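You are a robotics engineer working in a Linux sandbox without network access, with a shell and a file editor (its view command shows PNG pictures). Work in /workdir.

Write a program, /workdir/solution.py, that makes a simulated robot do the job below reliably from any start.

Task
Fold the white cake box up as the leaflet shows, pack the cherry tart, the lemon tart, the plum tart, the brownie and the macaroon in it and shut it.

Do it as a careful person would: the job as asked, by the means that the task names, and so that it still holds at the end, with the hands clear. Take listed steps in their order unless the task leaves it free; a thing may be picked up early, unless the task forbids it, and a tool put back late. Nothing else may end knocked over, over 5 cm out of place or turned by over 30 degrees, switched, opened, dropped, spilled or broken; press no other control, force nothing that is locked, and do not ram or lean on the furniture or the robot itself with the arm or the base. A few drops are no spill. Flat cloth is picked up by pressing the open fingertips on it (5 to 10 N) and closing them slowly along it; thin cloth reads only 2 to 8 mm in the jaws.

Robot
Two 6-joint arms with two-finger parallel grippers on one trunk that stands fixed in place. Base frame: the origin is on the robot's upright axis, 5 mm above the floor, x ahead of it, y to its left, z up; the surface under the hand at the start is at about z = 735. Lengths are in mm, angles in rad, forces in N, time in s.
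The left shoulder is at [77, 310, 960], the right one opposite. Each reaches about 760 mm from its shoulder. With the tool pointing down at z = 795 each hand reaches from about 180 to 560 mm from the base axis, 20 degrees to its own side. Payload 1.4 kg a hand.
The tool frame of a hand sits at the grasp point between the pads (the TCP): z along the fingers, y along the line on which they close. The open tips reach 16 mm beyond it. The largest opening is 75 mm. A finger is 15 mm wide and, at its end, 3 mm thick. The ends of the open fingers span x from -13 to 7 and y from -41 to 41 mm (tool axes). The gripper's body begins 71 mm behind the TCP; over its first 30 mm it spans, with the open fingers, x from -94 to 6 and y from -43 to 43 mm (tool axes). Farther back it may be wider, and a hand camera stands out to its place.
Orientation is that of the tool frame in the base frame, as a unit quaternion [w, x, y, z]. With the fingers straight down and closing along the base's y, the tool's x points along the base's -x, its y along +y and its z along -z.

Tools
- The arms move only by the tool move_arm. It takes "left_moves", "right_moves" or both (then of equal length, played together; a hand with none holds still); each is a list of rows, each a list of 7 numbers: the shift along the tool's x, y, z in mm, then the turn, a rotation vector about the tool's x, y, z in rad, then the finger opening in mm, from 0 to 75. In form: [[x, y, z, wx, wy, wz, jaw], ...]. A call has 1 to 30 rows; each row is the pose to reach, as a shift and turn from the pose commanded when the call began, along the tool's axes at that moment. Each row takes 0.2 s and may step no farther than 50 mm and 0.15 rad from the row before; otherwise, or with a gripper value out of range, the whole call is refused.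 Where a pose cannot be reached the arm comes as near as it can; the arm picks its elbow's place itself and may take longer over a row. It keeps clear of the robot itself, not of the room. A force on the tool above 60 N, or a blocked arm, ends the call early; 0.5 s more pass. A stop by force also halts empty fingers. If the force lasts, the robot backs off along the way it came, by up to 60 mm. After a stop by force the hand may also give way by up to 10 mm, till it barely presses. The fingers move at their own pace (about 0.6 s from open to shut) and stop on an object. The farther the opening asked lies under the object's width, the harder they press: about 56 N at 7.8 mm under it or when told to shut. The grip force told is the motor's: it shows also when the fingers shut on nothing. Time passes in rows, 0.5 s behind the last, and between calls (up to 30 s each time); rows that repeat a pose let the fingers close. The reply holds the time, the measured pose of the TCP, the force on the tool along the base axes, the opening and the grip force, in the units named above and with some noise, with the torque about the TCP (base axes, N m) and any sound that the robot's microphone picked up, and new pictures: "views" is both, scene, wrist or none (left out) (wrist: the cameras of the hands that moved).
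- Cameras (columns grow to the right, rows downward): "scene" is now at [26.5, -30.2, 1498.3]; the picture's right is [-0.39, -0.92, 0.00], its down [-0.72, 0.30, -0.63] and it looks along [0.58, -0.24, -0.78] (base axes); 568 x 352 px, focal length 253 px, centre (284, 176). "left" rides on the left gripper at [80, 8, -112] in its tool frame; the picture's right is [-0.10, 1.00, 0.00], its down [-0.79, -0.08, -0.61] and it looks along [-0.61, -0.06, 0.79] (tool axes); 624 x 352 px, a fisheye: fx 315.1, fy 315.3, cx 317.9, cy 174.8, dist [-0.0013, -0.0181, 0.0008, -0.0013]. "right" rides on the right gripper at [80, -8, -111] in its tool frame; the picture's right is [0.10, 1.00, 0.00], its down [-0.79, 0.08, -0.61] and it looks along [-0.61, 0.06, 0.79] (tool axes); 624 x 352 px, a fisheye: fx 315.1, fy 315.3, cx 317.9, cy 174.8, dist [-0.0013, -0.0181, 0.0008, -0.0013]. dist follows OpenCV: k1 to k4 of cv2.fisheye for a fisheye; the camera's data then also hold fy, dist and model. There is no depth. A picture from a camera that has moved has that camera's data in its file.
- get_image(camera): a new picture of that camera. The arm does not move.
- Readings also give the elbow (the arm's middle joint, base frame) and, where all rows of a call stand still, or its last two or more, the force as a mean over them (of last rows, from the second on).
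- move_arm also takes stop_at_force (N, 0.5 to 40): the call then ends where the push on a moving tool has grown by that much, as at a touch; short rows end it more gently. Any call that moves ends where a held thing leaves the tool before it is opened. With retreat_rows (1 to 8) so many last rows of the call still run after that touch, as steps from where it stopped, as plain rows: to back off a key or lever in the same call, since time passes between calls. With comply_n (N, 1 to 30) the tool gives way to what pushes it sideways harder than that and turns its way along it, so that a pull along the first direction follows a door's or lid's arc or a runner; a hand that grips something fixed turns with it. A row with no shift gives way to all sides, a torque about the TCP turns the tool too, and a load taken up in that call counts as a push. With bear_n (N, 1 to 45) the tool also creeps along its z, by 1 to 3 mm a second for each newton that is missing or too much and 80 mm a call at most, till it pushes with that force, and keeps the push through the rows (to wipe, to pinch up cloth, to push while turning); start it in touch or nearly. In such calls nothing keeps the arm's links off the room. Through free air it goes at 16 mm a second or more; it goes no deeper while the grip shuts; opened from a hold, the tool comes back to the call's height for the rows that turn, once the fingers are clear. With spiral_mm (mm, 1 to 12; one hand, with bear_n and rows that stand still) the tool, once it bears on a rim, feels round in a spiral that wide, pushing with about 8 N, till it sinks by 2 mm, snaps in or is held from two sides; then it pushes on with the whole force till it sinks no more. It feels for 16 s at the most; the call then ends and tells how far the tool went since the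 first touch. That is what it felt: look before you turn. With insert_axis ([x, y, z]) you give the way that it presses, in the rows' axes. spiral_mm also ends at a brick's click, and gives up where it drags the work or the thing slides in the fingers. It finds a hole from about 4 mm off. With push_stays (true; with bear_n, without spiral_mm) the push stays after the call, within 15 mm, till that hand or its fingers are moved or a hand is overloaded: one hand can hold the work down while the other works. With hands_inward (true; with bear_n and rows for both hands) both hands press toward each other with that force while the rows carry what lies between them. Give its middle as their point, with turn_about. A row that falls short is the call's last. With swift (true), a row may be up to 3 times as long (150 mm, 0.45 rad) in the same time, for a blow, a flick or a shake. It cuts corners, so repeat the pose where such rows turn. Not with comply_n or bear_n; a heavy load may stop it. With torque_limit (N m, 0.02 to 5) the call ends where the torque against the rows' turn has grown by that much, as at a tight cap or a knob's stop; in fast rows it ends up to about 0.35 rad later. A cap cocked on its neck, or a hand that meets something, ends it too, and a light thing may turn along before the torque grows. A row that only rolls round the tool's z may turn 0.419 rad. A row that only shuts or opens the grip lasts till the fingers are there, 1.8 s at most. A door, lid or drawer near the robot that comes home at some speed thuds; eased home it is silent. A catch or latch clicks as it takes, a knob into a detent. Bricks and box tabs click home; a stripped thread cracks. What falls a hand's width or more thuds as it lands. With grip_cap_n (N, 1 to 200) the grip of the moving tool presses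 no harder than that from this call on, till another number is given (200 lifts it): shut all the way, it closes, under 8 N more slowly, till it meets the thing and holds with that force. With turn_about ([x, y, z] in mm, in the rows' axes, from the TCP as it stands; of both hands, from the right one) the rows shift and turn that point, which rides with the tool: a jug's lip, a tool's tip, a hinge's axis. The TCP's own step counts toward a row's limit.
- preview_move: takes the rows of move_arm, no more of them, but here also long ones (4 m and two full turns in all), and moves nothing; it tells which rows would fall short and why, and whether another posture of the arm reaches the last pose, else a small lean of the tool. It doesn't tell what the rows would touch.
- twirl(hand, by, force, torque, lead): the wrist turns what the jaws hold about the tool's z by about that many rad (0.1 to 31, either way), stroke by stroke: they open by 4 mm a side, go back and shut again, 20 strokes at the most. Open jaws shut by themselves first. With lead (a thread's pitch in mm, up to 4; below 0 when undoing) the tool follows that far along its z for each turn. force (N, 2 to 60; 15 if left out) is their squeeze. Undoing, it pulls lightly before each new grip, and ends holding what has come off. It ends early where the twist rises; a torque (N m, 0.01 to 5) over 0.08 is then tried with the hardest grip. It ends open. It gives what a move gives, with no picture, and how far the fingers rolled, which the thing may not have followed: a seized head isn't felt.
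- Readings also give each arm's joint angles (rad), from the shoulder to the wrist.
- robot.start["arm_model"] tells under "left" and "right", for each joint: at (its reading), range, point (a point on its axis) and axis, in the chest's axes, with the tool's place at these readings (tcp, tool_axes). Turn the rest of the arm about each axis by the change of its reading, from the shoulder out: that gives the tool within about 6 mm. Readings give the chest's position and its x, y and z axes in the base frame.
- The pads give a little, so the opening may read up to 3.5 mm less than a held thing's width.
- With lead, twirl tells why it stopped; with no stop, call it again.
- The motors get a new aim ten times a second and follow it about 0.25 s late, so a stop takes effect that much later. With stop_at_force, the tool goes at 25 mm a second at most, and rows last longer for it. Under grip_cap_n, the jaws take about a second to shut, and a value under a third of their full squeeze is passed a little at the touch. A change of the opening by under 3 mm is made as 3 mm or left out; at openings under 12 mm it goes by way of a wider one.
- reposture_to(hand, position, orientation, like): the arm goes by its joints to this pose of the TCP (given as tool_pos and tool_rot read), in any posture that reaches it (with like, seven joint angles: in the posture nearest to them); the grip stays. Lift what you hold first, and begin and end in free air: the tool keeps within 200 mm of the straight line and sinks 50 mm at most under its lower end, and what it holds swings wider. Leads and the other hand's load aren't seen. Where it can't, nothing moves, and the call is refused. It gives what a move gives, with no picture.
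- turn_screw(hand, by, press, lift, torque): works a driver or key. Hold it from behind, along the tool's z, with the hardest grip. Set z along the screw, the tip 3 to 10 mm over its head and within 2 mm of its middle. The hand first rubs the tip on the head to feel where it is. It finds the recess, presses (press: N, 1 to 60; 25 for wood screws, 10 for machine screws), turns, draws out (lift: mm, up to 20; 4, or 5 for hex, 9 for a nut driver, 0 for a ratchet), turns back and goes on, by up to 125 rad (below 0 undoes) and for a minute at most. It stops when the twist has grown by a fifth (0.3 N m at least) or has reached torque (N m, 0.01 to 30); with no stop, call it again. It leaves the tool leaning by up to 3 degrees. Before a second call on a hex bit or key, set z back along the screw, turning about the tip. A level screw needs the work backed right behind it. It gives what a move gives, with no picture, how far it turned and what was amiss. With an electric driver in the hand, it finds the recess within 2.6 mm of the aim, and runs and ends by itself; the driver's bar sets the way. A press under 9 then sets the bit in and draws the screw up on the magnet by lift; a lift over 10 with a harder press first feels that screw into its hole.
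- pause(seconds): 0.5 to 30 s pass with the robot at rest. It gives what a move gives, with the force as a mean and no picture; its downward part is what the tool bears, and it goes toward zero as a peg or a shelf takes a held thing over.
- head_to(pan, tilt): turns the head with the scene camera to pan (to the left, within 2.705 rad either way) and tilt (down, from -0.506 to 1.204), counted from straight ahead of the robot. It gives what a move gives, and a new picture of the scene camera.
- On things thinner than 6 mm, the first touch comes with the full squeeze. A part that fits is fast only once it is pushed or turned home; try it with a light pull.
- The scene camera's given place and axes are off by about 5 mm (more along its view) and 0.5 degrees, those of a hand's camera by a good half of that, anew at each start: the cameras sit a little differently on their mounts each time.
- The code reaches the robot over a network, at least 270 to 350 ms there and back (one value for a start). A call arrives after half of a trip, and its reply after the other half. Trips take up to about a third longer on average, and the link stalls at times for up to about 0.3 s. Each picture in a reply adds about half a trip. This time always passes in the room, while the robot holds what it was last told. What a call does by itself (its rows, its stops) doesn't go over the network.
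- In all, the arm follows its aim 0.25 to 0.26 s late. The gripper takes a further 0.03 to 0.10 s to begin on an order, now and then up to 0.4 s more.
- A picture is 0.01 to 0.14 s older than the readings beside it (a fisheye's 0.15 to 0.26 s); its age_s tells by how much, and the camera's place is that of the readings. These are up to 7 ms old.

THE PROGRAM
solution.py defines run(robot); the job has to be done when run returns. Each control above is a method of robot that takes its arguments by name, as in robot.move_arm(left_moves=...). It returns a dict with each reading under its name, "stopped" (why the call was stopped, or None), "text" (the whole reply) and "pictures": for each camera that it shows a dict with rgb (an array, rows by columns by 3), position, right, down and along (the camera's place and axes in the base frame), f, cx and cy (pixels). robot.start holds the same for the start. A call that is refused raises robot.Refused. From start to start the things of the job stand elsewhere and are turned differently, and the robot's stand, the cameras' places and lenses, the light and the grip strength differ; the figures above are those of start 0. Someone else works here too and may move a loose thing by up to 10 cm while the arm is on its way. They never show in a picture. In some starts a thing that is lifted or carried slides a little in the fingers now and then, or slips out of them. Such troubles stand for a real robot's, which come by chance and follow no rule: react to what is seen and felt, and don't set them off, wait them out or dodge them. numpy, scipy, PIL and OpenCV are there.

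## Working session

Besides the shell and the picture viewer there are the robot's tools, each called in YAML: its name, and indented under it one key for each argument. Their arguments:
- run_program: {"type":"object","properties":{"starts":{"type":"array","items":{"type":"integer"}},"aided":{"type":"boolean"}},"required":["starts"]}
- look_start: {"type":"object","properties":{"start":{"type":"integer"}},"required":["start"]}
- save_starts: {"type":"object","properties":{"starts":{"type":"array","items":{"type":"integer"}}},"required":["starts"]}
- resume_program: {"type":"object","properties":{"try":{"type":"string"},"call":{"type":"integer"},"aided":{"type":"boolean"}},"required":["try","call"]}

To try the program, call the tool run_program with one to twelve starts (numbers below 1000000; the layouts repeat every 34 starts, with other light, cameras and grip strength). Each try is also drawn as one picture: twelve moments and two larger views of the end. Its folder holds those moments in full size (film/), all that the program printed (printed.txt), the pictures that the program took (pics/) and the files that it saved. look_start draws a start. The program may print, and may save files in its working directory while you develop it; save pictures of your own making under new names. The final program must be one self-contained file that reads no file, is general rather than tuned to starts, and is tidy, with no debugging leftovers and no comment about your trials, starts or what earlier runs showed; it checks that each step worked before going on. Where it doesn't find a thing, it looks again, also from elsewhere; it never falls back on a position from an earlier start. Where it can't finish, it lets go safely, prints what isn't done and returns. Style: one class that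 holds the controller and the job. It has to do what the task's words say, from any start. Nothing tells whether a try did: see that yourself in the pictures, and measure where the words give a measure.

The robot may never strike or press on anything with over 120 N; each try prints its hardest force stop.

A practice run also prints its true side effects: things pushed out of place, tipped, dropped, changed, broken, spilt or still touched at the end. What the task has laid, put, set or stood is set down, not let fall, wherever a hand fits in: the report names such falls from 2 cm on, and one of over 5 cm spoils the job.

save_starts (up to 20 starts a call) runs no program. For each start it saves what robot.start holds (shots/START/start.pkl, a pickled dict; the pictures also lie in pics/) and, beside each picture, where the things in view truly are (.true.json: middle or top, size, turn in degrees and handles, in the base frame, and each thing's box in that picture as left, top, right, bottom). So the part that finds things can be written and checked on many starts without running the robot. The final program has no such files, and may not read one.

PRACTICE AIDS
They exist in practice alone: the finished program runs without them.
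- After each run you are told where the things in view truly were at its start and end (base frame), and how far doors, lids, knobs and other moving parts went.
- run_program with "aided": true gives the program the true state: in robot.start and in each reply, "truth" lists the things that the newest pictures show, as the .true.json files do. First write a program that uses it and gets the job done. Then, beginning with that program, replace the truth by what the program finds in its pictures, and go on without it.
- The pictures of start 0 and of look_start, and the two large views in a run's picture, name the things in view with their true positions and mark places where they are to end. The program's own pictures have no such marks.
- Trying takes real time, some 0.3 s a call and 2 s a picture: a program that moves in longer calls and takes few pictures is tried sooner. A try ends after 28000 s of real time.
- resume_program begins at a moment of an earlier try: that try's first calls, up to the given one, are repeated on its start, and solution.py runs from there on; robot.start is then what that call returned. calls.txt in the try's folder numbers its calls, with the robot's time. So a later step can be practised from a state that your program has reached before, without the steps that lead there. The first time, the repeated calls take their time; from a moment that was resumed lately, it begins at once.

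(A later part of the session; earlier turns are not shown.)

```bash
cd /workdir; cat dev/p6_pack.py dev/p7_shut.py dev/p8_job.py
```

```text
    # ------------------------------------------------------------------ finding the pastries

    def learn_white(self, view):
        """Notes the colour in which a camera shows the empty floor of the box."""
        floor = apply(self.box(), self.skin['floor'])[None, :, :2]
        rgb, shown = self.from_above(view, floor, self.x[2] + CARD)
        if shown.mean() > .3:
            self.white.setdefault(view[0], np.median(rgb[shown], 0))

    def looks(self, view, kind):
        """For each pixel its colour, and how much that is like a pastry's: from -1 to 1, and 0 where it is hidden."""
        name, picture, _, mask = view
        red, green, blue = np.log((cv2.GaussianBlur(picture['rgb'].astype(np.float32), (0, 0), .7) + 8) / (self.white[name] + 8)).T
        colour = np.array([red - green, green - blue, (red + green + blue) / 3]).T
        odds = {each: (1 + (((colour - mean) / spread) ** 2).sum(2) / 12) ** -7.5 / np.prod(spread)
                for each, (mean, spread) in COLOURS.items()}
        likeness = ((2 * odds[kind] + sum(odds[each] for each in IN_GLARE.get(kind, ()))) / (sum(odds.values()) + .02) - 1) * (1 - mask)
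        return np.dstack([colour, np.pad(likeness[1:-1, 1:-1], 1)]).astype(np.float32)

    def spot(self, view, kind, places):
        """How well a pastry shows at the best of the places (x, y, z, yaw), and that place made exact."""
        looks, camera = self.looks(view, kind), self.camera(*view[:2])

        def pixels(points):
            return project(view[1], apply(inverse(camera), points))

        def merits(spots, near):
            face = PASTRIES[kind].face @ about(UP, near[3]).T
            rim = face[ConvexHull(pixels(near[:3] + face), qhull_options='QJ').vertices]
            rim, middle = finer([*rim, rim[0]], 32 // len(rim) or 1)[1:], (rim.max(0) + rim.min(0)) / 2
            rings = np.array([sample(looks, pixels(spots[:, None] + middle + scale * (rim - middle)))
                              for scale in (.35, .7, .86, .95, 1.05, 1.14, 1.3, 1.6)])
            patch = (rings[:4, ..., 3] - rings[4:, ..., 3]).mean((0, 2)) / 2
            edge = np.linalg.norm((rings[3] - rings[4]) * [2, 2, 1, 0], axis=2)
            return patch * (.6 + .8 * (edge / (edge + .5)).mean(1))

        likeness = sample(cv2.blur(looks[..., 3], (5, 5)), pixels(places[None, :, :3] + PASTRIES[kind].face.mean(0)))[0]
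        places = places[np.argsort(-likeness)[:1500]]
        best = places[merits(places[:, :3], np.median(places[:30], 0)).argmax()]
        axes = np.array([[1, 0, 0], [0, 1, 0], 3 * unit(best[:3] + 15 * UP - camera[:3, 3]) * (view[0] != 'scene')])
        level, shifts = best[2], np.array(list(product((0, -1, 1, -2, 2), repeat=3))) @ axes
        for size in (3, 1.5, 1.5, .7):
            spots, trials = best[:3] + size * shifts, []
            for turn in range(-4, 5) if kind == 'brownie' else [0]:
                near = best + [0, 0, 0, 3.5 * size * turn]
                merit = merits(spots, near) - ((spots[:, 2] - level) / 30) ** 2
                trials.append((merit.max(), np.r_[spots[merit.argmax()], near[3]]))
            merit, best = max(trials, key=lambda trial: trial[0])
        return merit, best

    def contents(self):
        """Points all over the pastries that are in the box."""
        return apply(self.box(), np.vstack([np.zeros((0, 3)), *self.packed.values()]))

    @staticmethod
    def pastry_points(kind, place):
        return apply(pose(about(UP, place[3]), place[:3]), filled(PASTRIES[kind].body))

    def in_box(self, places):
        return np.all(np.abs((places[..., :2] - self.x[:2]) @ self.box()[:2, :2]) < PANELS['floor'][3][1], -1)

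    def note_pastry(self, kind, place):
        self.loose.pop(kind, None)
        if self.in_box(place):
            self.packed[kind] = apply(inverse(self.box()), self.pastry_points(kind, place))
        else:
            self.loose[kind] = place

    def find_pastries(self, view):
        """Looks all over the table for the pastries that are not yet known to be in the box."""
        level = self.x[2] + np.where(self.in_box(GRID), CARD, BOARD * self.board)
        places, self.loose = np.dstack([GRID, level, 0 * level])[::2, ::2][self.table[::2, ::2] > 0], {}
        for kind in PASTRIES:
            if kind not in self.packed:
                taken = np.vstack([self.contents(), *(self.pastry_points(*item) for item in self.loose.items())])
                merit, place = self.spot(view, kind, places[cdist(places[:, :2], taken[::3, :2]).min(1, initial=99) > 12])
                if merit > .17:
                    self.note_pastry(kind, place)

    def find_near(self, hand, reply, kind, place):
        """Finds a pastry exactly in a hand's picture, close to where it should be."""
        places = np.array([[dx, dy, 0, 0] for dx, dy in product(range(-36, 37, 4), repeat=2)]) + place
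        merit, found = self.spot(self.views({hand: reply['pictures'][hand]})[0], kind, places)
        if merit < .3 or np.linalg.norm(found[:2] - place[:2]) > 25:
            raise Trouble(f'the {kind} is not where it was')
        self.note_pastry(kind, found)

    # ------------------------------------------------------------------ packing

    @staticmethod
    def gripping(grasp, height=0., jaw=0.):
        R = about(UP, grasp.heading) @ about([0, 1, 0], -grasp.pitch) @ np.diag([-1., 1, -1])
        point = np.add(grasp[:3], [*polar(-grasp.short, grasp.heading), grasp.waist + grasp.pitch / 12 + height])
        return Way(pose(R, point) @ pose(p=5 * UP - TIP), float(jaw))

    def carrying(self, start, end):
        """Waypoints that take a held pastry up from one grasp and across to above another."""
        return [self.gripping(Grasp(*grasp)._replace(z=self.x[2] + CARRY)) for grasp in np.linspace(start, end, 7)]

    @staticmethod
    def grasps(hand, place, step, manner):
        """Grasps at a place (x, y, z, yaw), a step apart in heading; those that point away from the shoulder first."""
        out = place[:3] - SHOULDER[hand]
        natural = np.degrees(np.arctan2(out[1], out[0]))
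        turns = np.arange(-180, 180, step) + (place[3] - natural) % step
        return [Grasp(*place[:3], natural + turn, *manner) for turn in sorted(turns, key=abs) if abs(turn) < 110]

    def grasp_room(self, hand, grasp, jaw, points, table):
        """The room for a hand at a pastry. Little has to do, and at a pinch the hand may graze what lies about."""
        ways = [self.gripping(grasp, height, jaw) for height in (0, 25, 55)]
        least = min(apply(ways[0].pose, np.vstack(BODY))[:, 2].min() - table, *(self.ease(hand, way) for way in ways))
        for way in ways:
            if least > -5:
                least = min(least, self.clearance(hand, way, points, PARKED[OTHER[hand]]))
        return 1 + (3.5 if least > 0 else .2) * least

    def berth(self, hand):
        """The next free place in the box: the corners, from the one farthest from the hand's shoulder, then the middle."""
        berths = apply(self.box(), np.insert(np.array(BERTHS, float), 2, CARD, 1))
        berths[:4] = berths[np.argsort(-np.linalg.norm(berths[:4] - SHOULDER[hand], axis=1))]
        return berths[cdist(berths[:, :2], self.contents()[:, :2]).min(1, initial=27).argmax()]

    def pack_stances(self, kind, hands=HANDS, shift=np.zeros(3)):
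        """The hand, its grasp of a pastry where that lies, and its grasp where it sets it down in the box.

        The shift tells how far from where the head saw them the things round the pastry lie for the hand.
        A hand that leans far sees the pastry badly, so that counts as too little room if moving the box could spare it.
        """
        if kind not in self.loose:
            return AMPLE, None
        place, width, chosen, upright = self.loose[kind], PASTRIES[kind].width, {}, []
        board = np.insert(GRID[self.board & (np.linalg.norm(GRID + shift[:2] - place[:2], axis=2) > 60)][::5], 2, self.x[2] + BOARD, 1)
        points = np.vstack([self.scenery['standing'], self.box_points(), self.contents(), board,
                            *(self.pastry_points(*item) for item in self.loose.items() if item[0] != kind)])
        points = points[points[:, 2] > self.x[2] + 6]

        def room(option):
            hand, (pitch, short) = option
            manner = pitch, short, PASTRIES[kind].waist
            least, start = self.roomiest(self.grasps(hand, place, 90 if kind == 'brownie' else 15, manner),
                                         lambda grasp: self.grasp_room(hand, grasp, width + 24, points + shift, self.x[2] + shift[2]))
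            if least < 0:
                return least

            def end_room(end):
                own = self.grasp_room(hand, end, width + 12, points, self.x[2])
                return own if own < 0 else min(own, 3.5 * self.room(hand, self.carrying(start, end), points))

            own, end = self.roomiest(self.grasps(hand, np.r_[self.berth(hand), 0], 15, (min(pitch, 48), *manner[1:])), end_room)
            chosen[option] = (hand, start, end)
            upright.append(pitch < 50 and least > 3 * ENOUGH)
            return min(least, own, ENOUGH - 1 if pitch > 50 and any(upright) else own)

        hands = sorted(hands, key=lambda hand: np.linalg.norm(place[:3] - SHOULDER[hand]))
        least, option = self.roomiest([*product(hands, product((25, 35, 15, 44, 5), [0])),
                                       *product(hands, [(52, 0), (59, 0), (59, 6), (59, 11)])], room)
        return least, chosen.get(option)

    def close_on(self, hand, kind, way):
        """Brings the open jaws exactly to a waypoint round a pastry, and shuts them gently while the arm stands still."""
        aim = way.pose
        for _ in range(3):
            self.move(**{hand: [way._replace(pose=aim)]}, speed=80, hold=1)
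            error = gap(self.tool(hand), way.pose)[:3]
            if np.linalg.norm(error) < 1.6:
                break
            aim = pose(p=np.clip(.8 * error, -4, 4)) @ aim
            if self.solve(hand, aim) is None:
                break
        self.call('move_arm', grip_cap_n=2.5, **{hand + '_moves': [[0.] * 7] * 9})
        self.goal[hand] = self.goal[hand]._replace(jaw=0.)
        if not -11 < self.reading[hand + '_gripper_width'] - PASTRIES[kind].width < 8:
            raise Trouble(f'the jaws did not close on the {kind}')

    def take(self, kind):
        """Looks at a pastry with one hand, from ever closer, and grips it. Returns the hand and the grasps, as pack_stances does."""
        hands, seen = HANDS, self.loose[kind][:3].copy()
        for looks in range(6):
            room, choice = self.pack_stances(kind, hands, self.loose[kind][:3] - seen)
            if room < 0 or choice is None:
                raise Trouble(f'no hand gets at the {kind}')
            hand, start, _ = choice
            at = partial(self.gripping, start, jaw=PASTRIES[kind].width + 24)
            hands, above = [hand], at(max(30 if looks else 50, start.pitch))
            off = np.linalg.norm(gap(self.goal[hand].pose, above.pose) * [1, 1, 1, 40, 40, 40])
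            if looks > 1 and off < 6 * looks:
                self.move(**{hand: [above]}, speed=80)
                self.close_on(hand, kind, at(0))
                return choice
            self.calibrate(hand)
            self.park(OTHER[hand])
            reply = self.move(**{hand: [above] if off < 45 else self.route(hand, above.pose, above.jaw)}, hold=2, views='wrist')
            self.find_near(hand, reply, kind, np.r_[self.loose[kind][:2], seen[2], self.loose[kind][3]])
        raise Trouble(f'the {kind} keeps moving')

    def set_down(self, hand, kind, grasp):
        at = partial(self.gripping, grasp)
        self.move(**{hand: [self.carrying(grasp, grasp)[0], at(10), at(-2)._replace(speed=25)]}, speed=80, hold=1)
        jaw = PASTRIES[kind].width + 12
        return self.move(**{hand: [at(0, jaw)] * 6 + [at(40, jaw), at(52, 70)]}, speed=80, hold=2, views='wrist')

    def pack(self, kind, _):
        """Takes a pastry from wherever it lies now and sets it down in the box."""
        self.park(*HANDS)
        reply = self.call('get_image', camera='scene')
        self.see(reply)
        self.find_pastries(self.views(reply['pictures'])[0])
        if kind in self.loose:
            hand, start, end = self.take(kind)
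            berth = apply(inverse(self.box()), end[:3])
            reply = self.move(**{hand: self.carrying(start, end)}, speed=110, hold=2, views='both')
            if self.reading[hand + '_gripper_width'] < 18:
                raise Trouble(f'the {kind} slipped out of the jaws')
            try:
                self.see(reply)
                if np.linalg.norm(apply(self.box(), berth) - end[:3]) > 25:
                    raise Trouble('the box has moved')
            except Trouble:
                self.move(**{hand: self.carrying(end, start)}, speed=110)
                self.set_down(hand, kind, start)
                raise
            end = Grasp(*apply(self.box(), berth), *end[3:])
            self.find_near(hand, self.set_down(hand, kind, end), kind, np.array(end[:4]))
        if kind not in self.packed:
            raise Trouble(f'the {kind} is not to be seen')

    # ------------------------------------------------------------------ shutting

    def behind(self, stance, point, lean=60, force=(0, 0), finger=1):
        """The lower (1) or upper (-1) fingertip of a wide open hand at a point (out, up) from the back crease."""
        return self.fingertip(self.crease('back'), stance, point, -lean, 75, force, finger * 37.5)

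    def before(self, stance, point):
        """The tip of a shut hand at a point (out, up) from the front crease."""
        return self.fingertip(self.crease('front'), stance, point, -45, 0)

    def tucking(self, stance, point, force=(0, 0)):
        """The outer fingertip at a point (out, up) from the front crease, the inner one placed to keep the lid down."""
        return self.fingertip(self.crease('front'), stance, point, -28, 36, force, 18)

    def on_lid(self, stance, height, jaw, press=0.):
        """The inner fingertip at a height over the front of the lid, the outer one clear of it."""
        return self.fingertip(self.crease('front'), stance, (-46, height), -10, jaw, (0, -press), -jaw / 2)

    def lid_ways(self, stance):
        """The upper finger swings the lid over while the lower one comes to stand behind the box; the hand leaves."""
        at = partial(self.behind, stance)
        arc = finer([(190, np.clip(self.angle('back') + .8 * self.angle('lid') - 8, 23, 62)), (170, 62), (80, 90)], 5)
        swing = [self.behind(stance._replace(pitch=stance.pitch + 14), polar(*arc[0]) + [45, z], finger=-1) for z in (25, 0)]
        swing += [at(polar(*point), finger=-1) for point in arc]
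        swing += [at((18, 8), force=(-1.5, 0)), at((2, 5), force=(-2, -1.5)), at((2, 2), force=(-2, -4))._replace(speed=30),
                  at((2, 2), force=(-2, -18)), at((2, 2), 50, (-2, -18))]
        return swing, [at((2, 2), 52), at((20, 30), 55), at((50, 90), 50), at((90, 130), 45)]

    def shut_stances(self):
        """Stances at the front and at the back of the box, for when the board is empty."""
        points, chosen = np.vstack([self.scenery['standing'], self.scenery['board'] - 20 * UP]), {}

        def front_ways(front):
            return [self.before(front, (12, 24)), self.before(front, (35, 130)),
                    self.tucking(front, (-20, 165)), self.tucking(front, (-15, 46)), self.on_lid(front, 39, 70), self.on_lid(front, 80, 70)]

        def room(rear):
            swing, leave = self.lid_ways(rear)
            least = self.room('right', [*swing[::3], swing[-1], leave[-1]], points)
            if least > 0:
                own, chosen[rear] = self.roomiest(self.stances(['left'], [0], (8, 18, 28, 0)),
                                                  lambda front: self.room('left', front_ways(front), points, swing[-1]))
                least = min(least, own)
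            return least

        least, rear = self.roomiest(self.stances(['right'], [0], (12, 0, 22, 28)), room)
        return least, (chosen.get(rear), rear)

    def on_flap(self, distance, off=0.):
        """The point (out, up) from the front crease that lies off the flap's outer face, at a distance from its crease."""
        point = [0, PANELS['flap'][1][1] + distance, -off]
        return apply(inverse(self.crease('front')) @ self.box() @ self.panel_poses()['flap'], point)[1:]

    def tuck(self, stance):
        """One finger bends the flap in behind the front wall; the other keeps the lid down, and then presses it home."""
        def tips():
            """Where (out, up) the inner and the outer fingertip are."""
            both = TIP + np.outer([-.5, .5], [0, self.goal['left'].jaw, 0])
            return np.array(sorted(apply(inverse(self.crease('front')) @ self.tool('left'), both)[:, 1:].tolist()))

        at, lid = partial(self.tucking, stance), partial(self.on_lid, stance)
        over = np.maximum(self.on_flap(21, 25), self.on_flap(0))
        down = [at(point, force) for point, force in (((-14, 112), (-.5, -.6)), ((-13, 85), (-2, -.8))) if point[1] < over[1] - 28]
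        self.move(left=[at((35, over[1])), at(over), at(self.on_flap(21)), *down], speed=60); rep(self,'left','front','back','lid','flap')
        for push in range(3, 9):
            reply = self.move(left=[at((-16, 66), (-push, -.8))], speed=40, hold=3, views='both')
            self.loosen(8, 2, back=(86, 2), lid=(78, 3), flap=(88, 12))
            self.see(reply); rep(self,'left','front','back','lid','flap')
            root = self.on_flap(0)
            if (root + LENGTH['flap'] * unit(tips()[1] - root))[0] < -11.5:
                break
        else:
            raise Trouble('the flap did not bend far enough')
        for press in np.arange(2, 8, 1.2):
            self.move(left=[at((-13, 45), (-push, -press))], speed=30, hold=3); rep(self,'left','front','back','lid','flap')
            if tips()[0, 1] < 63.5:
                break
        else:
            raise Trouble('the flap did not go in behind the front wall')
        self.move(left=[lid(60, 36, press - .5), *[lid(58, 70, press - .5)] * 3], speed=50)
        for press in (6, 9):
            self.move(left=[lid(39, 70, press)], speed=50, hold=3); rep(self,'left','front','back','lid','flap')
            if tips()[0, 1] < 42:
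                break
        height = tips()[0, 1]
        self.move(left=[lid(39, 70), lid(80, 70)], speed=60); rep(self,'left','front','back','lid','flap')
        if height > 44:
            raise Trouble('the lid did not go right down')

    def bring_down(self, front, rear):
        """One hand swings the lid over and stops the box; the other tucks the flap in."""
        at = partial(self.before, front)
        self.park(*HANDS)
        self.hover('right', lambda: self.lid_ways(rear)[0][0])
        self.hover('left', lambda: at((25, 60)))
        stop, (swing, leave) = [at((25, 60)), at((12, 24)), at((2, 24))], self.lid_ways(rear)
        self.move(left=stop, speed=60, hold=1)
        try:
            self.move(right=swing, speed=60, hold=2)
            self.loosen(6, 2, back=(90, 2), lid=(58, 6))
            self.see(self.move(left=[at((10, 26)), at((38, 70)), at((35, 130))], speed=80, hold=2, views='both')); rep(self,'right','back','back','lid','flap')
            self.tuck(front)
            self.loosen(back=(87, 2), lid=(95, 2), flap=(84, 5))
            self.see(self.move(left=[self.on_lid(front, 130, 70), at((60, 130))], speed=80, hold=6, views='both'), 'lid')
            if not self.lid_level(9):
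                raise Trouble('the lid springs up again')
        except Trouble:
            self.loosen(40, 8, back=(47, 6), lid=(SET * (self.angle('lid') - FLEX), 10), flap=(58, 8))
            self.move(left=[self.tucking(front, (45, 150))._replace(jaw=70.), at((60, 110)), *stop], speed=80)
            self.move(right=swing[::-1], speed=60)
            raise
        self.loosen(back=(87, 2), lid=(95, 2))
        self.see(self.move(right=leave, left=[self.goal['left']], speed=80, hold=8, views='both'), 'back', 'lid')

    def lid_level(self, within=5):
        return self.angle('back') > 80 and abs(self.angle('back') + self.angle('lid') - 182) < within

    def shut(self, choice):
        """Brings the lid down, if it is not, and sees with both hands away that it lies level and hides the pastries."""
        if not self.lid_level():
            self.bring_down(*choice)
        self.park(*HANDS)
        view = self.views(self.call('get_image', camera='scene')['pictures'])[0]
        places = {kind: np.r_[apply(self.box(), [*points.mean(0)[:2], CARD]), 0] for kind, points in self.packed.items()}
        if not self.lid_level() or sum(self.spot(view, kind, place[None])[0] > .17 for kind, place in places.items()) > 1:
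            self.loosen(back=(52, 8), lid=(48, 8), flap=(55, 10))
            raise Trouble('the lid does not stay down')

    # ------------------------------------------------------------------ the job

    def steps(self):
        def flap(what, name):
            return Step(what, [name], partial(self.flap_stance, name), partial(self.fold_flap, name))

        def ear(what, name):
            return Step(f'fold the {what} ear in', [PANELS[name][0], name], partial(self.ear_stances, name), partial(self.fold_ear, name))

        def side(what, pick):
            return Step(what, ['sideR', 'sideL'], partial(self.side_stance, pick), lambda choice: self.fold_flap(*choice))

        return [side('fold one side up', max), side('fold the other side up', min),
                ear('right back', 'bearR'), ear('left back', 'bearL'), ear('right front', 'fearR'), ear('left front', 'fearL'),
                flap('crease the top of the front wall', 'top'), flap('fold the front wall up', 'front'),
                Step('roll the inner wall over and lock its tabs', ['front', 'inner'], self.roll_stances, self.double_wall),
                flap('fold the right wing in', 'wingR'), flap('fold the left wing in', 'wingL'), flap('fold the flap in', 'flap'),
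                Step('fold the back wall up', ['back'], self.raise_stances, self.raise_back),
                Step('bring the box to where it can be shut', [], self.shut_stances, lambda _: None),
                *(Step(f'pack the {kind}', [], partial(self.pack_stances, kind), partial(self.pack, kind)) for kind in PASTRIES),
                Step('shut the lid', ['back', 'lid', 'flap'], self.shut_stances, self.shut)]

    def let_go(self):
        """Takes both hands off the work and parks them. Returns those that could not be parked."""
        hands = sorted(HANDS, key=lambda each: np.linalg.norm(self.goal[each].push[:3]))
        for hand in hands * 3:
            if hand in hands:
                with suppress(Trouble, self.robot.Refused):
                    self.lift_off(hand)
                    hands.remove(hand)
        return hands

    def look_again(self, creases):
        """Finds how the box is after a failure: from the head while no arm hides it, then from one hand after the other."""
        with suppress(Trouble):
            self.see(self.call('get_image', camera='scene'), *creases)
        for hand in sorted(self.calibrated or ['right'], reverse=self.failures % 2):
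            with suppress(Trouble):
                return self.see(self.travel(hand, self.vantage(hand, self.x[:3], 290), 75., hold=2, views='both'), *creases)
            self.park(hand)
        raise Trouble('the box is not seen as it should be')

    def attempt(self, steps):
        """Does the first of the steps, with further tries if it fails. Tells whether it is done."""
        for self.failures in range(4):
            try:
                if self.failures:
                    self.look_again(steps[0].creases)
                steps[0].do(self.make_room(steps))
                return True
            except (Trouble, self.robot.Refused) as trouble:
                self.failed(steps[0], trouble)
        return False

    def failed(self, step, trouble):
        print(f'A try to {step.what} failed: {trouble}.')
        self.let_go()

    def work(self):
        try:
            self.survey()
        except (Trouble, self.robot.Refused) as trouble:
            print(f'Nothing is done: {trouble}.')
        else:
            steps = self.steps()
            while steps and self.attempt(steps):
                steps.pop(0)
            print(f'Not done: {", ".join(step.what for step in steps)}.' if steps else 'The box is folded, packed and shut.')
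        for hand in self.let_go():
            print(f'The {hand} hand could not be parked.')
```

```bash
cd /workdir; cat dev/sm.sh; cat dev/dbg.py; cat dev/exp.py; cat dev/sq.sh; cat dev/part.sh; cat dev/nt.sh
```

```text
#!/bin/bash
# sm.sh RUN : failures and stops of each start
for d in /workdir/runs/$1_start*; do echo "== ${d##*/}: slides $(grep -c 'SLIDE\|DRAG' $d/notes.txt)"; grep -E 'FAIL|EXC|END|!!' $d/notes.txt | grep -v 'held thing left' | sed 's/  */ /g' | cut -c1-${W:-170} | head -${N:-12}; cat $d/printed.txt | tail -1 | cut -c1-100; done
import pickle, time, sys, copy, traceback
np.set_printoptions(precision=1,suppress=True,linewidth=220)
TN={'right front ear':'fearR','left front ear':'fearL','right back ear':'bearR','left back ear':'bearL','right side':'sideR','left side':'sideL','front wall':'front','wall top':'top','inner wall':'inner','back wall':'back','lid':'lid','lid flap':'flap','right lid wing':'wingR','left lid wing':'wingL'}
def FAKE(s): return type(s.robot).__name__=='Fake'
def short(c):
    if isinstance(c,Stance): return f'{c.hand[0]}{c.flip:+d}/{c.along:.0f}/{c.pitch}'
    if callable(c): return c.__name__[:5]
    if isinstance(c,(tuple,list)): return '('+' '.join(map(short,c))+')'
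    return f'{c:.0f}' if isinstance(c,float) else str(c)
class Dev(CakeBoxPacker):
    def __init__(s,robot):
        s.log=[]; s.truth={}; s.tt={}; s.ncall=0; s.lines=[]; s.left=None
        super().__init__(robot)
        if 'STATE' in globals():
            import base64,zlib; st=pickle.loads(zlib.decompress(base64.b64decode(STATE))); s.__dict__.update(st); s.goal={h:Way(*g) for h,g in s.goal.items()}; s.reading.update(robot.start if not FAKE(s) else {})
        s.rims=s.rim_points(s.clicks>1); s.note(robot.start); s.log.append(('start',robot.start,None))
    def say(s,*a):
        s.lines.append(f'{s.ncall:3d} '+' '.join(map(str,a)))
    def state(s):
        d={k:copy.deepcopy(v) if k not in('table','free','scenery','board') else v for k,v in s.__dict__.items() if k not in('robot','log','rims','skin','hulls','goal','reading','lines')}
        d['goal']={h:tuple(g) for h,g in s.goal.items()}; d['reading']={k:v for k,v in s.reading.items() if k not in('pictures','truth','text')}; return d
    def note(s,r):
        for t in r.get('truth',[]):
            n=t['name'].replace('white cake box ',''); n=TN.get(n,n); s.truth[n]=t; s.tt[n]=s.ncall
    def call(s,name,**a):
        pre=s.state(); r=super().call(name,**a); s.ncall+=1; s.note(r)
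        stack=[f.name for f in traceback.extract_stack()[:-1] if f.name not in('move','call','travel','<lambda>')]
        s.log.append((name,r,dict(pre=pre,n=s.ncall,args=a,tag='/'.join(stack[-3:]))))
        for l in r['text'].split('\n'):
            if ('reach' in l or 'heard' in l) and not r['stopped']: s.say('!!',l[:150],stack[-1])
        if r['stopped']: s.say('!!',r['stopped'][:75],stack[-1])
        return r
    def errors(s):
        b=s.truth.get('white cake box'); out=''
        if s.tt.get('white cake box')==s.ncall:
            e=s.x[:3]+[0,0,1.5]-b['centre']; y=np.degrees(wrapped(s.x[5]-np.radians(b['yaw'])))
            if abs(e).max()>4.5 or abs(y)>1.5 or b['tilt']: out+=f" ERR box{e} {y:.1f} t{b['tilt']}"
        for n in NAMES[1:]:
            if s.tt.get(n)==s.ncall and abs(s.truth[n]['now']-s.angle(n))>(5 if n not in('top','inner') else 8): out+=f" ERR {n} {s.angle(n):.0f}/{s.truth[n]['now']:.0f}"
        return out
    def see(s,reply,*changed,**kw):
        if FAKE(s):
            if s.angle('inner')>70: s.clicks=2
            if changed in(('back','lid'),('lid',)): s.loosen(back=(88,1),lid=(93,1))
            if changed==('lid','flap') and s.angle('lid')>70: s.loosen(flap=(90,1))
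            return np.ones((2,len(NAMES)))*30
        s.log[-1][2]['see']=(s.x.copy(),s.P.copy(),changed,dict(s.mount)); was=s.x[PLACE]
        t=super().see(reply,*changed,**kw); d=s.x[PLACE]-was; d[2]=np.degrees(d[2]); e=s.errors(); q=t[0].sum()/t[1].sum()
        if changed or e or q<.72 or abs(d).max()>5: s.say('  see',f'{q:.2f}',*(f'{n}={s.angle(n):.0f}' for n in changed),f'moved {d}' if abs(d).max()>3 else '',e)
        return t
    def bend(s,name,st,*a):
        r=super().bend(name,st,*a); s.say(f"  bend {name} plan {r[0]:.0f} jaw {s.goal[st.hand].jaw:.0f} w {s.reading[st.hand+'_gripper_width']:.0f} g {s.reading[st.hand+'_grasp_force']}"); return r
    def prise(s,name,st,*a):
        r=super().prise(name,st,*a); s.say(f"  bend {name} plan {r[0]:.0f} lift {s.reading[st.hand+'_gripper_width']:.0f} {s.reading[st.hand+'_grasp_force']}"); return r
    def unbend(s,h,*a):
        d=np.linalg.norm(gap(s.tool(h),s.goal[h].pose)[:2]); d>15 and s.say(f'  drift {d:.0f}'); return super().unbend(h,*a)
    def level_on(s,h,make,axis):
        n=len(s.log); t=super().level_on(h,make,axis); s.say(f'  level {t:.1f} P{-make(0).push[2]:.0f}',','.join(f"{10*axis@r[h+'_moment']:.0f}" for _,r,_ in s.log[n:])); return t
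    def find_fingertips(s,h,p):
        ok=super().find_fingertips(h,p); s.say('  tips',h,ok,s.mount[h]); return ok
    def make_room(s,steps):
        s.left=len(steps); t=time.process_time(); c=super().make_room(steps); s.say(steps[0].what.upper(),short(c),f'room {steps[0].plan()[0]:.0f} cpu {time.process_time()-t:.0f}'); return c
    def slide(s,target):
        s.say('SLIDE',s.x[PLACE]*[1,1,57.3],'->',target*[1,1,57.3]); super().slide(target)
    def drag(s,step):
        a=s.x[PLACE]; super().drag(step); s.say('DRAG',a*[1,1,57.3],'->',s.x[PLACE]*[1,1,57.3])
    def slide_grip(s,path):
        g,p=super().slide_grip(path); len(path)>2 and s.say('  grip',short(g),len(p),'of',len(path)); return g,p
    def failed(s,step,t):
        s.say('FAIL',str(t)[:110],[f'{f.name}:{f.lineno}' for f in traceback.extract_tb(t.__traceback__)][1:]); s.let_go()
    def note_pastry(s,kind,place):
        super().note_pastry(kind,place); t=s.truth.get(kind)
        if t and s.tt[kind]==s.ncall and not FAKE(s) and s.ncall>8:
            e=place-[*t['centre'][:2],t['foot_top_z'][0],t['yaw']]; e[3]=(e[3]+45)%90-45 if kind=='brownie' else 0
            if abs(e[:3]).max()>18 or traceback.extract_stack()[-2].name=='find_near': s.say('  ',kind,'in' if kind in s.packed else 'at',place[:2].round(),'err',e.round(),'tilt',t['tilt'])
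    def find_near(s,hand,reply,kind,place):
        if FAKE(s): return s.note_pastry(kind,place)
        super().find_near(hand,reply,kind,place)
    def find_pastries(s,view):
        if not(FAKE(s) and s.ncall>4): super().find_pastries(view)
    def survey(s):
        if 'STATE' not in globals(): super().survey()
    def steps(s): return super().steps()[-(s.left or 99):]
    def overlay(s,name,pic,x=None,k=2):
        x=s.x if x is None else x; mask=s.hidden(name,pic)
        im=cv2.resize(pic['rgb'],None,fx=k,fy=k,interpolation=cv2.INTER_CUBIC)
        cs,_=cv2.findContours(cv2.resize(mask.astype(np.uint8),None,fx=k,fy=k),cv2.RETR_LIST,cv2.CHAIN_APPROX_NONE); cv2.drawContours(im,cs,-1,(0,0,255),1)
        idx,P,uv,n,w=s.view_of_rims(name,pic,mask,x)
        if len(idx):
            way,st=s.edges_near(s.whiteness(pic),mask,uv,n,3)
            for p,g in zip(uv,(st>.2)&(abs(way)<1.5)): cv2.circle(im,tuple(int(v) for v in (p+.5)*k),1,(0,255,0) if g else (255,0,0),-1)
        return im
    def save(s):
        open('notes.txt','w').write('\n'.join(s.lines)+'\n')
        if not FAKE(s): s.log.append(('end',{},dict(pre=s.state(),n=s.ncall+1))); pickle.dump(s.log,open('log.pkl','wb'))
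def run(robot):
    s=getattr(robot,'Dev',Dev)(robot) if type(robot).__name__=='Fake' else Dev(robot)
    try: exp(s)
    except Exception as e: s.say('EXC',repr(e),[f'{f.name}:{f.lineno}' for f in traceback.extract_tb(e.__traceback__)][2:])
    s.say('END t',round(s.reading['t']),'cpu',round(time.process_time())); s.save(); return s
WATCH=('front','top','inner','fearR','fearL','sideR','sideL')
def rep(s,h,cr,*names):
    if FAKE(s) or not s.truth: return
    F=inverse(s.crease(cr)); T=F@s.tool(h); r=s.reading; w=r[h+'_gripper_width']; j=w/2+1.2
    s.say(sorted(apply(T,TIP+[[0,j,0],[0,-j,0]])[:,1:].round().astype(int).tolist()),round(np.degrees(np.arctan2(T[1,2],-T[2,2]))),'F',(F[:3,:3]@r[h+'_ft_force']).round(),'w',w,'g',r[h+'_grasp_force'],[round(s.truth[k]['now']) if s.tt.get(k)==s.ncall else '-' for k in names],s.truth['white cake box']['centre'],s.truth['white cake box']['tilt'],tab(s) if 'inner' in names else '')
def tab(s):
    a=np.radians(np.cumsum([s.truth[k]['now'] for k in WATCH[:3]])); L=np.array([41.2,6.8,41.7]); return f'tab {-86.5-L@np.cos(a):.1f}/{1.5+L@np.sin(a):.1f}'
def exp(s): s.work()
#!/bin/bash
# sq.sh RUN_START CALL [expfile]: experiment with the roll stances of that run
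cd /workdir; d=runs/${1%_*}_start${1#*_}
(cat ${3:-dev/e_sq.py}; grep 'ROLL THE' $d/notes.txt | tail -1 | sed -E "s/.*\(r([-+]1)\/(-?[0-9]+)\/([0-9]+) l([-+]1)\/(-?[0-9]+)\/([0-9]+)\).*/HOLDER,ROLLER=Stance('right',\1,\2,\3),Stance('left',\4,\5,\6)/") > /tmp/e_sq.py; dev/mk.sh /tmp/e_sq.py $d $2
#!/bin/bash
# part.sh RUN_START CALL 'from step' 'to step'
cd /workdir; (cat dev/e_part.py; echo "FROM,TO='$3','$4'") > /tmp/e_part.py; dev/mk.sh /tmp/e_part.py runs/${1%_*}_start${1#*_} $2
#!/bin/bash
# compact notes: nt.sh RUN_START [from] [to]
r=${1%_*}; n=${1#*_}
sed -E 's/ ?ERR top [0-9\/]+ ERR inner [0-9\/]+//; s/ ?ERR box\[[^]]*\] -?[0-9.]+ t0//; s/  +/ /g; s/\[ /[/g' /workdir/runs/${r}_start$n/notes.txt | grep -vE '^ ?[0-9]+ see 0\.(7[2-9]|[89][0-9]) *$' | awk -v a=${2:-0} -v b=${3:-9999} '$1>=a && $1<=b' | cut -c1-${W:-170}
```

```bash
cd /workdir; dev/mk.sh; cat dev/fake.py; W=400 dev/fk.sh 33 0
```

```text
"""kinematic stand-in for the robot, to catch slips in the code before a real try"""
import sys,pickle,copy; sys.path.insert(0,'/workdir'); sys.path.insert(0,'/workdir/dev')
import numpy as np, json, os
import solution as S
import glob
def scene_reply(n):
    f=f'/workdir/shots/{n%34}/parked.pkl'
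    if not os.path.exists(f):
        for g in sorted(glob.glob('/workdir/runs/0[5-9]*/log.pkl')+glob.glob('/workdir/runs/[1-9]*/log.pkl')):
            if int(g.split('start')[1].split('/')[0])%34==n%34:
                r=[r for k,r,e in pickle.load(open(g,'rb')) if k=='head_to']
                if r: pickle.dump(r[0],open(f,'wb')); break
    return pickle.load(open(f,'rb'))
class FDev(S.Dev):
    def calibrate(s,h): pass
class Fake:
    Dev=FDev
    def head_to(s,**k): return {**s.rep(),'pictures':scene_reply(s.n)['pictures']}
    get_image=head_to
    class Refused(Exception): pass
    fake=True
    def __init__(s,n):
        s.n=n; n%=34; s.cap={}
        s.start=pickle.load(open(f'/workdir/shots/{n}/start.pkl','rb'))
        s.start['truth']=[t for c in('scene','left','right') for t in json.load(open(f'/workdir/shots/{n}/pics/000_{c}.true.json'))['things']]
        s.r={k:v for k,v in s.start.items() if k!='pictures'}; s.k=S.CakeBoxPacker(s); s.T={h:s.k.forward(h,s.k.aim[h])[0] for h in S.HANDS}; s.a=dict(s.k.aim); s.r['t']=0.
        if hasattr(S,'STATE'):
            import base64,zlib; st=pickle.loads(zlib.decompress(base64.b64decode(S.STATE))); s.r=dict(st['reading'],text='',stopped=None); s.T={h:s.k.forward(h,st['aim'][h])[0] for h in S.HANDS}; s.a=dict(st['aim'])
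    def rep(s): return {**s.r,'pictures':{}}
    def move_arm(s,views=None,**kw):
        for h in S.HANDS:
            rows=kw.get(h+'_moves')
            if not rows: continue
            s.cap[h]=kw.get('grip_cap_n',s.cap.get(h))
            assert len(rows)<=30; prev=np.eye(4); n=len(rows)
            for r in rows:
                M=S.pose(S.rotation(r[3:6]),r[:3]); g=S.gap(prev,M); prev=M
                assert np.linalg.norm(g[:3])<=50 and np.linalg.norm(g[3:])<=.15,g
                assert 0<=r[6]<=75
                S.SPAN+=[[-.06],[.06]]; q=s.k.solve(h,s.T[h]@M); S.SPAN-=[[-.06],[.06]]
                assert q is not None; s.a[h]=np.clip(s.a[h],q-S.JOINT_LAG,q+S.JOINT_LAG)
            s.T[h]=s.T[h]@M; s.r[h+'_joint angles']=np.insert(s.a[h],2,0).tolist(); s.r[h+'_tool_pos']=s.k.forward(h,s.a[h])[0][:3,3].tolist(); s.r[h+'_gripper_width']=max(r[6],40*(s.cap.get(h)==2.5))
        s.r['t']+=n*.2+.9
        return s.rep()
    def __getattr__(s,n): return lambda **k: s.rep()
if __name__=='__main__':
    os.chdir('/tmp')
    for a in sys.argv[1:]:
        f=Fake(int(a)); s=S.run(f); print('== start',a); print('\n'.join(l for l in s.lines if not any(w in l for w in os.environ.get('HIDE','  bend').split(','))))
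== 33:  74 SLIDE [ 476.4 -205.8 158. ] -> [ 430. -200. 161.];141 SLIDE [ 430. -200. 161.] -> [430. -75. 185.];209 SLIDE [430. -75. 185.] -> [ 385. -250. 177.];225 SLIDE [ 385. -250. 177.] -> [430. -75. 185.];300 END t 980 cpu 50;
== 0:  76 SLIDE [ 450.2 -250.8 178.6] -> [490. -75. 201.];144 SLIDE [490. -75. 201.] -> [ 460. -100. 177.];214 SLIDE [ 460. -100. 177.] -> [ 475. -100. 201.];231 SLIDE [ 475. -100. 201.] -> [ 460. -100. 177.];310 END t 1020 cpu 44;
```

```bash
cd /workdir; W=200 dev/nt.sh 128_41 0 135
```

```text
 3 tips right True [0.6 -1.8 -1.5]
 3 see 0.97 moved [18.7 4.8 -0.3] 
 7 tips left False [-0. -0. 0.]
 8 tips left True [-2. -0.1 -1.6]
 8 FOLD ONE SIDE UP (sideR r-1/0/0) room 23 cpu 0
 18 level -2.3 P30 9,8,8,8,7,-9
 19 bend sideR plan 29 lift 61 20.2
 20 see 0.95 sideR=8 
 21 bend sideR plan 63 jaw 40 w 56 g 9.1
 22 see 0.96 sideR=28 
 23 bend sideR plan 94 jaw 37 w 40 g 0.1
 24 see 0.90 sideR=50 
 26 bend sideR plan 163 jaw 13 w 14 g 7.0
 27 see 0.87 sideR=79 
 27 SLIDE [484.7 -302.2 160. ] -> [415. -200. 169.]
 27 grip (sideR r+1/0/0 0) 13 of 13
 32 see 0.85 moved [1.4 -5.6 -1.1] 
 32 FOLD THE OTHER SIDE UP (sideL r+1/0/0) room 26 cpu 25
 41 level -2.3 P30 17,15,14,15,12,-9
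 42 bend sideL plan 29 lift 61 19.1
 43 see 0.74 sideL=10 
 45 bend sideL plan 66 jaw 39 w 40 g 0.0
 46 see 0.74 sideL=23 moved [-9.9 -0.4 0.5] 
 47 bend sideL plan 85 jaw 42 w 44 g 8.0
 48 see 0.69 sideL=38 
 50 bend sideL plan 163 jaw 12 w 13 g 6.2
 51 see 0.62 sideL=78 
 51 FOLD THE RIGHT BACK EAR IN ((left 0 -115 -90 38) r+1/0/10) room 9 cpu 1
 59 see 0.81 sideR=79 bearR=92 
 63 FOLD THE LEFT BACK EAR IN ((left 0 -115 -90 38) r-1/0/20) room 44 cpu 0
 67 see 0.67 
 69 see 0.76 sideL=79 bearL=90 
 73 FOLD THE RIGHT FRONT EAR IN ((right 0 115 90 38) l-1/0/20) room 41 cpu 0
 78 see 0.80 sideR=79 fearR=82 
 81 FOLD THE LEFT FRONT EAR IN ((left 45 -162 -90 38) r-1/0/30) room 13 cpu 0
 86 see 0.69 sideL=88 fearL=74 ERR sideL 88/80 ERR fearL 74/83
 89 CREASE THE TOP OF THE FRONT WALL r+1/0/0 room 45 cpu 0
 90 see 0.80 ERR fearL 76/83
 97 level -2.3 P24 12,11,11,10,11,-1
 99 bend top plan 52 lift 60 6.6
100 see 0.86 top=12 ERR fearL 76/83
101 bend top plan 61 jaw 50 w 58 g 7.7
102 see 0.84 top=19 ERR fearL 76/83
103 bend top plan 71 jaw 47 w 52 g 7.2
104 see 0.85 top=27 ERR fearL 76/83
105 bend top plan 83 jaw 43 w 53 g 7.8
106 see 0.83 top=29 ERR fearL 77/83
107 bend top plan 88 jaw 41 w 41 g 0.1
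108 see 0.81 top=42 ERR fearL 77/83
110 bend top plan 135 jaw 25 w 25 g 0.1
111 see 0.73 top=72 ERR fearL 76/83
111 FOLD THE FRONT WALL UP r+1/0/0 room 45 cpu 0
112 bend front plan 42 jaw 43 w 51 g 9.0
113 see 0.72 front=14 ERR fearL 76/83
114 bend front plan 67 jaw 45 w 52 g 8.3
115 see 0.74 front=32 ERR fearL 77/83
115 ROLL THE INNER WALL OVER AND LOCK ITS TABS (r+1/50/0 l+1/-45/12) room 6 cpu 1
116 see 0.75 ERR fearL 77/83
118 bend front plan 84 jaw 53 w 54 g 0.2
119 see 0.83 top=66 ERR sideL 80/74
120 [[-43, 49], [1, 4]] -46 F [2. 11. 19.] w 60.6 g 3.5 [96, 60, 11, 132, 125, 78, 77] [401.0, -208.0, 739.0] 0 tab -35.0/54.5
121 [[-44, 47], [0, 2]] -45 F [2. 10. 17.] w 60.6 g 2.8 [96, 64, 10, 130, 129, 78, 78] [401.0, -209.0, 739.0] 0 tab -34.4/51.5
122 [[-41, 35], [-2, 17]] -25 F [2. 11. 39.] w 40.4 g 32.5 [96, 60, 22, 132, 132, 80, 79] [401.0, -209.0, 739.0] 0 tab -34.7/47.5
123 [[-49, 49], [-5, 4]] -46 F [0. 12. 11.] w 60.8 g 4.1 [95, 68, 13, 132, 135, 81, 80] [401.0, -209.0, 739.0] 0 tab -35.0/47.9
124 [[-44, 33], [-1, 13]] -25 F [-0. 12. 38.] w 44.5 g 39.9 [94, 59, 28, 133, 137, 82, 81] [401.0, -210.0, 739.0] 0 tab -35.6/44.5
125 [[-48, 47], [-6, 3]] -46 F [0. 13. 10.] w 58.7 g 2.3 [94, 69, 16, 135, 138, 83, 82] [401.0, -210.0, 739.0] 0 tab -35.5/45.2
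126 [[-43, 32], [-2, 12]] -25 F [-1. 13. 37.] w 43.2 g 39.6 [94, 62, 27, 135, 140, 84, 83] [401.0, -210.0, 739.0] 0 tab -36.1/43.3
127 [[-52, 47], [-7, 2]] -45 F [-1. 12. 9.] w 61.0 g 5.7 [92, 70, 18, 132, 139, 84, 83] [401.0, -210.0, 739.0] 0 tab -36.7/44.7
128 FAIL the inner wall jams on the ears ['double_wall:1422', 'roll_down:1353']
133 see 0.90 front=58 inner=13 moved [3. -3.8 0.9] 
134 see 0.83 front=56 inner=15 ERR fearR 98/80
134 ROLL THE INNER WALL OVER AND LOCK ITS TABS (r+1/50/0 l+1/-45/12) room 6 cpu 1
135 see 0.88 ERR fearR 98/80
```

```bash
cd /workdir; cat dev/fl.py | head -30; cat > dev/rl.py <<'E'
import sys,glob,re
for d in sorted(glob.glob('/workdir/runs/1[12][0-9]_start*')):
    try: L=open(d+'/notes.txt').read().split('\n')
    except: continue
    sides={}; 
    for i,l in enumerate(L):
        m=re.search(r'bend (side.) plan (\d+) jaw (\d+) w (\d+) g ([\d.]+)',l)
        if m and int(m[2])>150:
            nx=[x for x in L[i+1:i+4] if m[1]+'=' in x]
            if nx:
                e=re.search('ERR '+m[1]+r' \d+/(\d+)',nx[0]); sides.setdefault(m[1],[]).append(re.search(m[1]+r'=(\d+)',nx[0])[1]+(f'({e[1]})' if e else '')+f'w{m[4]}g{float(m[5]):.0f}')
        if 'ROLL THE' in l and sides:
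            R=[x for x in L[i:i+14] if '] -' in x and ' F [' in x][:3]
            if len(R)==3: print(d.split('/')[-1].replace('start',''),' '.join('>'.join(v) for k,v in sorted(sides.items(),reverse=True)),'|',re.search(r'g [\d.]+ (\[.*?\])',R[0])[1].replace(' ','').replace("'",''),'w',re.search(r' w ([\d.]+)',R[2])[1])
            break
E
python3 dev/rl.py
```

```text
"""fl.py RUN: flap steps, compact"""
import sys,glob,re
for d in sorted(glob.glob('/workdir/runs/'+sys.argv[1].replace('_','_start')+'*')):
    print(d[-3:]); out=''
    for l in open(d+'/notes.txt'):
        m=re.match(r' *(\d+) [A-Z]{3,} .*?(\S+) room',l)
        if m or 'END' in l:
            if '>' in out: print(out[:230])
            out=m and f' {m[1]} {m[2]}'; name=None
        m=re.search(r'level (\S+) P(\d+) (\S+)',l)
        if m: M=m[3].split(','); out+=f' ({m[1]} P{m[2]} {M[0]}:{M[-1]})'.replace(' P30','')
        m=re.search(r'lift (\d+)\S* (\d+)',l)
        if m: out+=f'w{m[1]}g{m[2]}'
        m=re.search(r'bend (\w+) plan',l)
        if m:
            if not name: out=m[1]+out
            name=m[1]
        m=out and name and re.search('see.* '+name+r'=(-?\d+)',l)
        if m: out+='>'+m[1]
120_23 78w20g8 76w24g9>81w24g8 | [91,76,14,115,105,87,86] w 40.0
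120_27 80w15g7 76w13g5>83w13g7 | [70,87,8,98,96,81,82] w 61.0
120_29 76w13g7>81w14g7 78w13g7 | [87,88,5,102,109,88,88] w 25.2
120_30 79w12g8 79w14g7 | [92,71,16,114,115,85,85] w 22.4
120_31 80w13g9 77w13g7>84w14g7 | [91,86,6,113,107,89,89] w 21.3
124_14 47w40g8>77w21g8>81w20g9 77w19g13 | [89,83,4,96,110,88,86] w 23.9
124_19 76w19g9>82w20g10 76w23g11>80w24g8 | [89,87,4,99,102,88,88] w 24.2
124_3 46w39g9>77w20g12 75w21g12>81w22g10 | [91,79,11,116,110,87,87] w 23.5
124_32 77w12g6 77w13g7 | [92,73,16,115,116,85,86] w 22.4
128_1 77w20g10 77w20g11>82w22g9 | [92,69,21,117,108,85,85] w 34.7
128_19 48w38g8>79w19g11 75w21g8>80w25g8 | [91,82,6,112,107,87,88] w 24.0
128_31 80w13g9 79w13g7 | [89,86,6,111,113,88,88] w 25.1
128_33 77w20g8>84w14g7 77w14g6 | [87,88,5,96,111,88,88] w 22.3
128_34 78w12g6 75w13g6>81w22g9 | [91,84,7,111,101,89,88] w 24.1
128_36 75w12g6>82w14g6 78w13g6 | [91,83,7,108,112,88,88] w 23.5
128_38 79w13g7 77w13g6>83w13g6 | [86,88,6,104,101,88,88] w 21.8
128_39 77w13g6>80w13g6 82w13g6 | [89,85,6,110,113,88,88] w 25.2
128_40 77w12g5 76w13g5>81w14g7 | [86,88,5,111,104,88,88] w 25.2
128_41 79w14g7 78w13g6 | [96,60,11,132,125,78,77] w 40.4
128_9 77w19g9 77w20g8 | [92,68,18,117,114,84,84] w 30.0
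```

```bash
cd /workdir; python3 - <<'E'
import sys; sys.path.insert(0,'dev')
from ov import *
for run,n in (('124_start16',129),('128_start23',133),('128_start9',146)):
    L=load(runs(run)[0])
    for k,r,e in L:
        if e and n-1<=e['n']<=n+1 and r:
            print(run,e['n'],e.get('tag'),r['stopped'],np.round(r['left_joint angles'],2).tolist(),r['left_ft_force'],r['right_ft_force'],len(e['args'].get('left_moves',[])))
E
W=200 dev/nt.sh 128_23 128 145
```

```text
124_start16 128 double_wall/roll_down/level_inner_wall None [0.15, 0.78, 0.0, 1.77, 0.15, 0.72, 0.69] [0.0, 0.1, 0.5] [-0.7, 0.6, 25.8] 22
124_start16 129 double_wall/roll_down/level_inner_wall stopped in row 14 (left hand): the force on the tool passed its limit at 60 N (the readings are from after the stop); the commanded pose is now the measured one [0.27, 0.97, 0.0, 1.66, -0.1, 0.74, 0.85] [1.0, -0.3, -1.1] [-0.3, -0.7, 3.1] 20
124_start16 130 failed/let_go/lift_off None [0.26, 0.97, 0.0, 1.66, -0.11, 0.72, 0.86] [0.0, 1.1, 0.8] [-1.5, -1.5, 1.9] 4
128_start23 132 double_wall/roll_down/level_inner_wall None [0.56, 0.81, 0.0, 1.82, -0.36, 0.95, 0.94] [-0.9, 0.4, 0.7] [-0.3, 0.2, 26.9] 26
128_start23 133 double_wall/roll_down/level_inner_wall stopped in row 14 (left hand): the force on the tool passed its limit at 60 N (the readings are from after the stop); the commanded pose is now the measured one [0.66, 1.0, 0.0, 1.7, -0.55, 1.02, 1.07] [2.0, 0.2, -0.5] [2.5, 0.3, 1.5] 21
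128_start23 134 failed/let_go/lift_off None [0.67, 0.99, 0.0, 1.7, -0.55, 1.01, 1.07] [1.6, -0.6, 1.0] [0.5, 0.4, 1.4] 4
128_start9 145 attempt/double_wall/roll_down None [0.82, 1.1, 0.0, 1.04, 0.55, 1.52, 0.8] [3.6, 4.0, 34.8] [-3.5, 1.3, 28.9] 21
128_start9 146 attempt/double_wall/roll_down stopped in row 3 (left hand): the force on the tool passed its limit at 92 N (the readings are from after the stop); the commanded pose is now the measured one [0.83, 1.09, 0.0, 1.05, 0.52, 1.56, 0.79] [-2.4, 3.8, 4.2] [0.9, 1.5, 1.8] 19
128_start9 147 let_go/lift_off/park None [-0.46, 0.16, 0.0, 1.54, 1.42, 1.58, -0.5] [0.8, 0.0, -0.9] [-0.2, 0.5, 0.8] 30
128 see 0.60 moved [5.4 2.9 1.1] ERR fearL 100/81
128 ROLL THE INNER WALL OVER AND LOCK ITS TABS (r+1/50/12 l+1/-45/24) room 13 cpu 24
129 see 0.69 ERR fearL 99/81
131 bend front plan 84 jaw 53 w 54 g 0.1
132 see 0.76 top=66 
133 !! stopped in row 14 (left hand): the force on the tool passed its limit at 60 level_inner_wall
133 FAIL a move ended early (stopped in row 14 (left hand): the force on the tool passed its limit at 60 N (the reading ['double_wall:1422', 'roll_down:1340', 'level_inner_wall:1328', 'move:467']
140 see 0.80 front=50 inner=4 
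141 see 0.75 front=48 inner=6 
141 ROLL THE INNER WALL OVER AND LOCK ITS TABS (r+1/50/12 l+1/-45/24) room 13 cpu 1
144 bend front plan 84 jaw 60 w 61 g 0.1
145 see 0.75 top=62 ERR fearL 93/87
```

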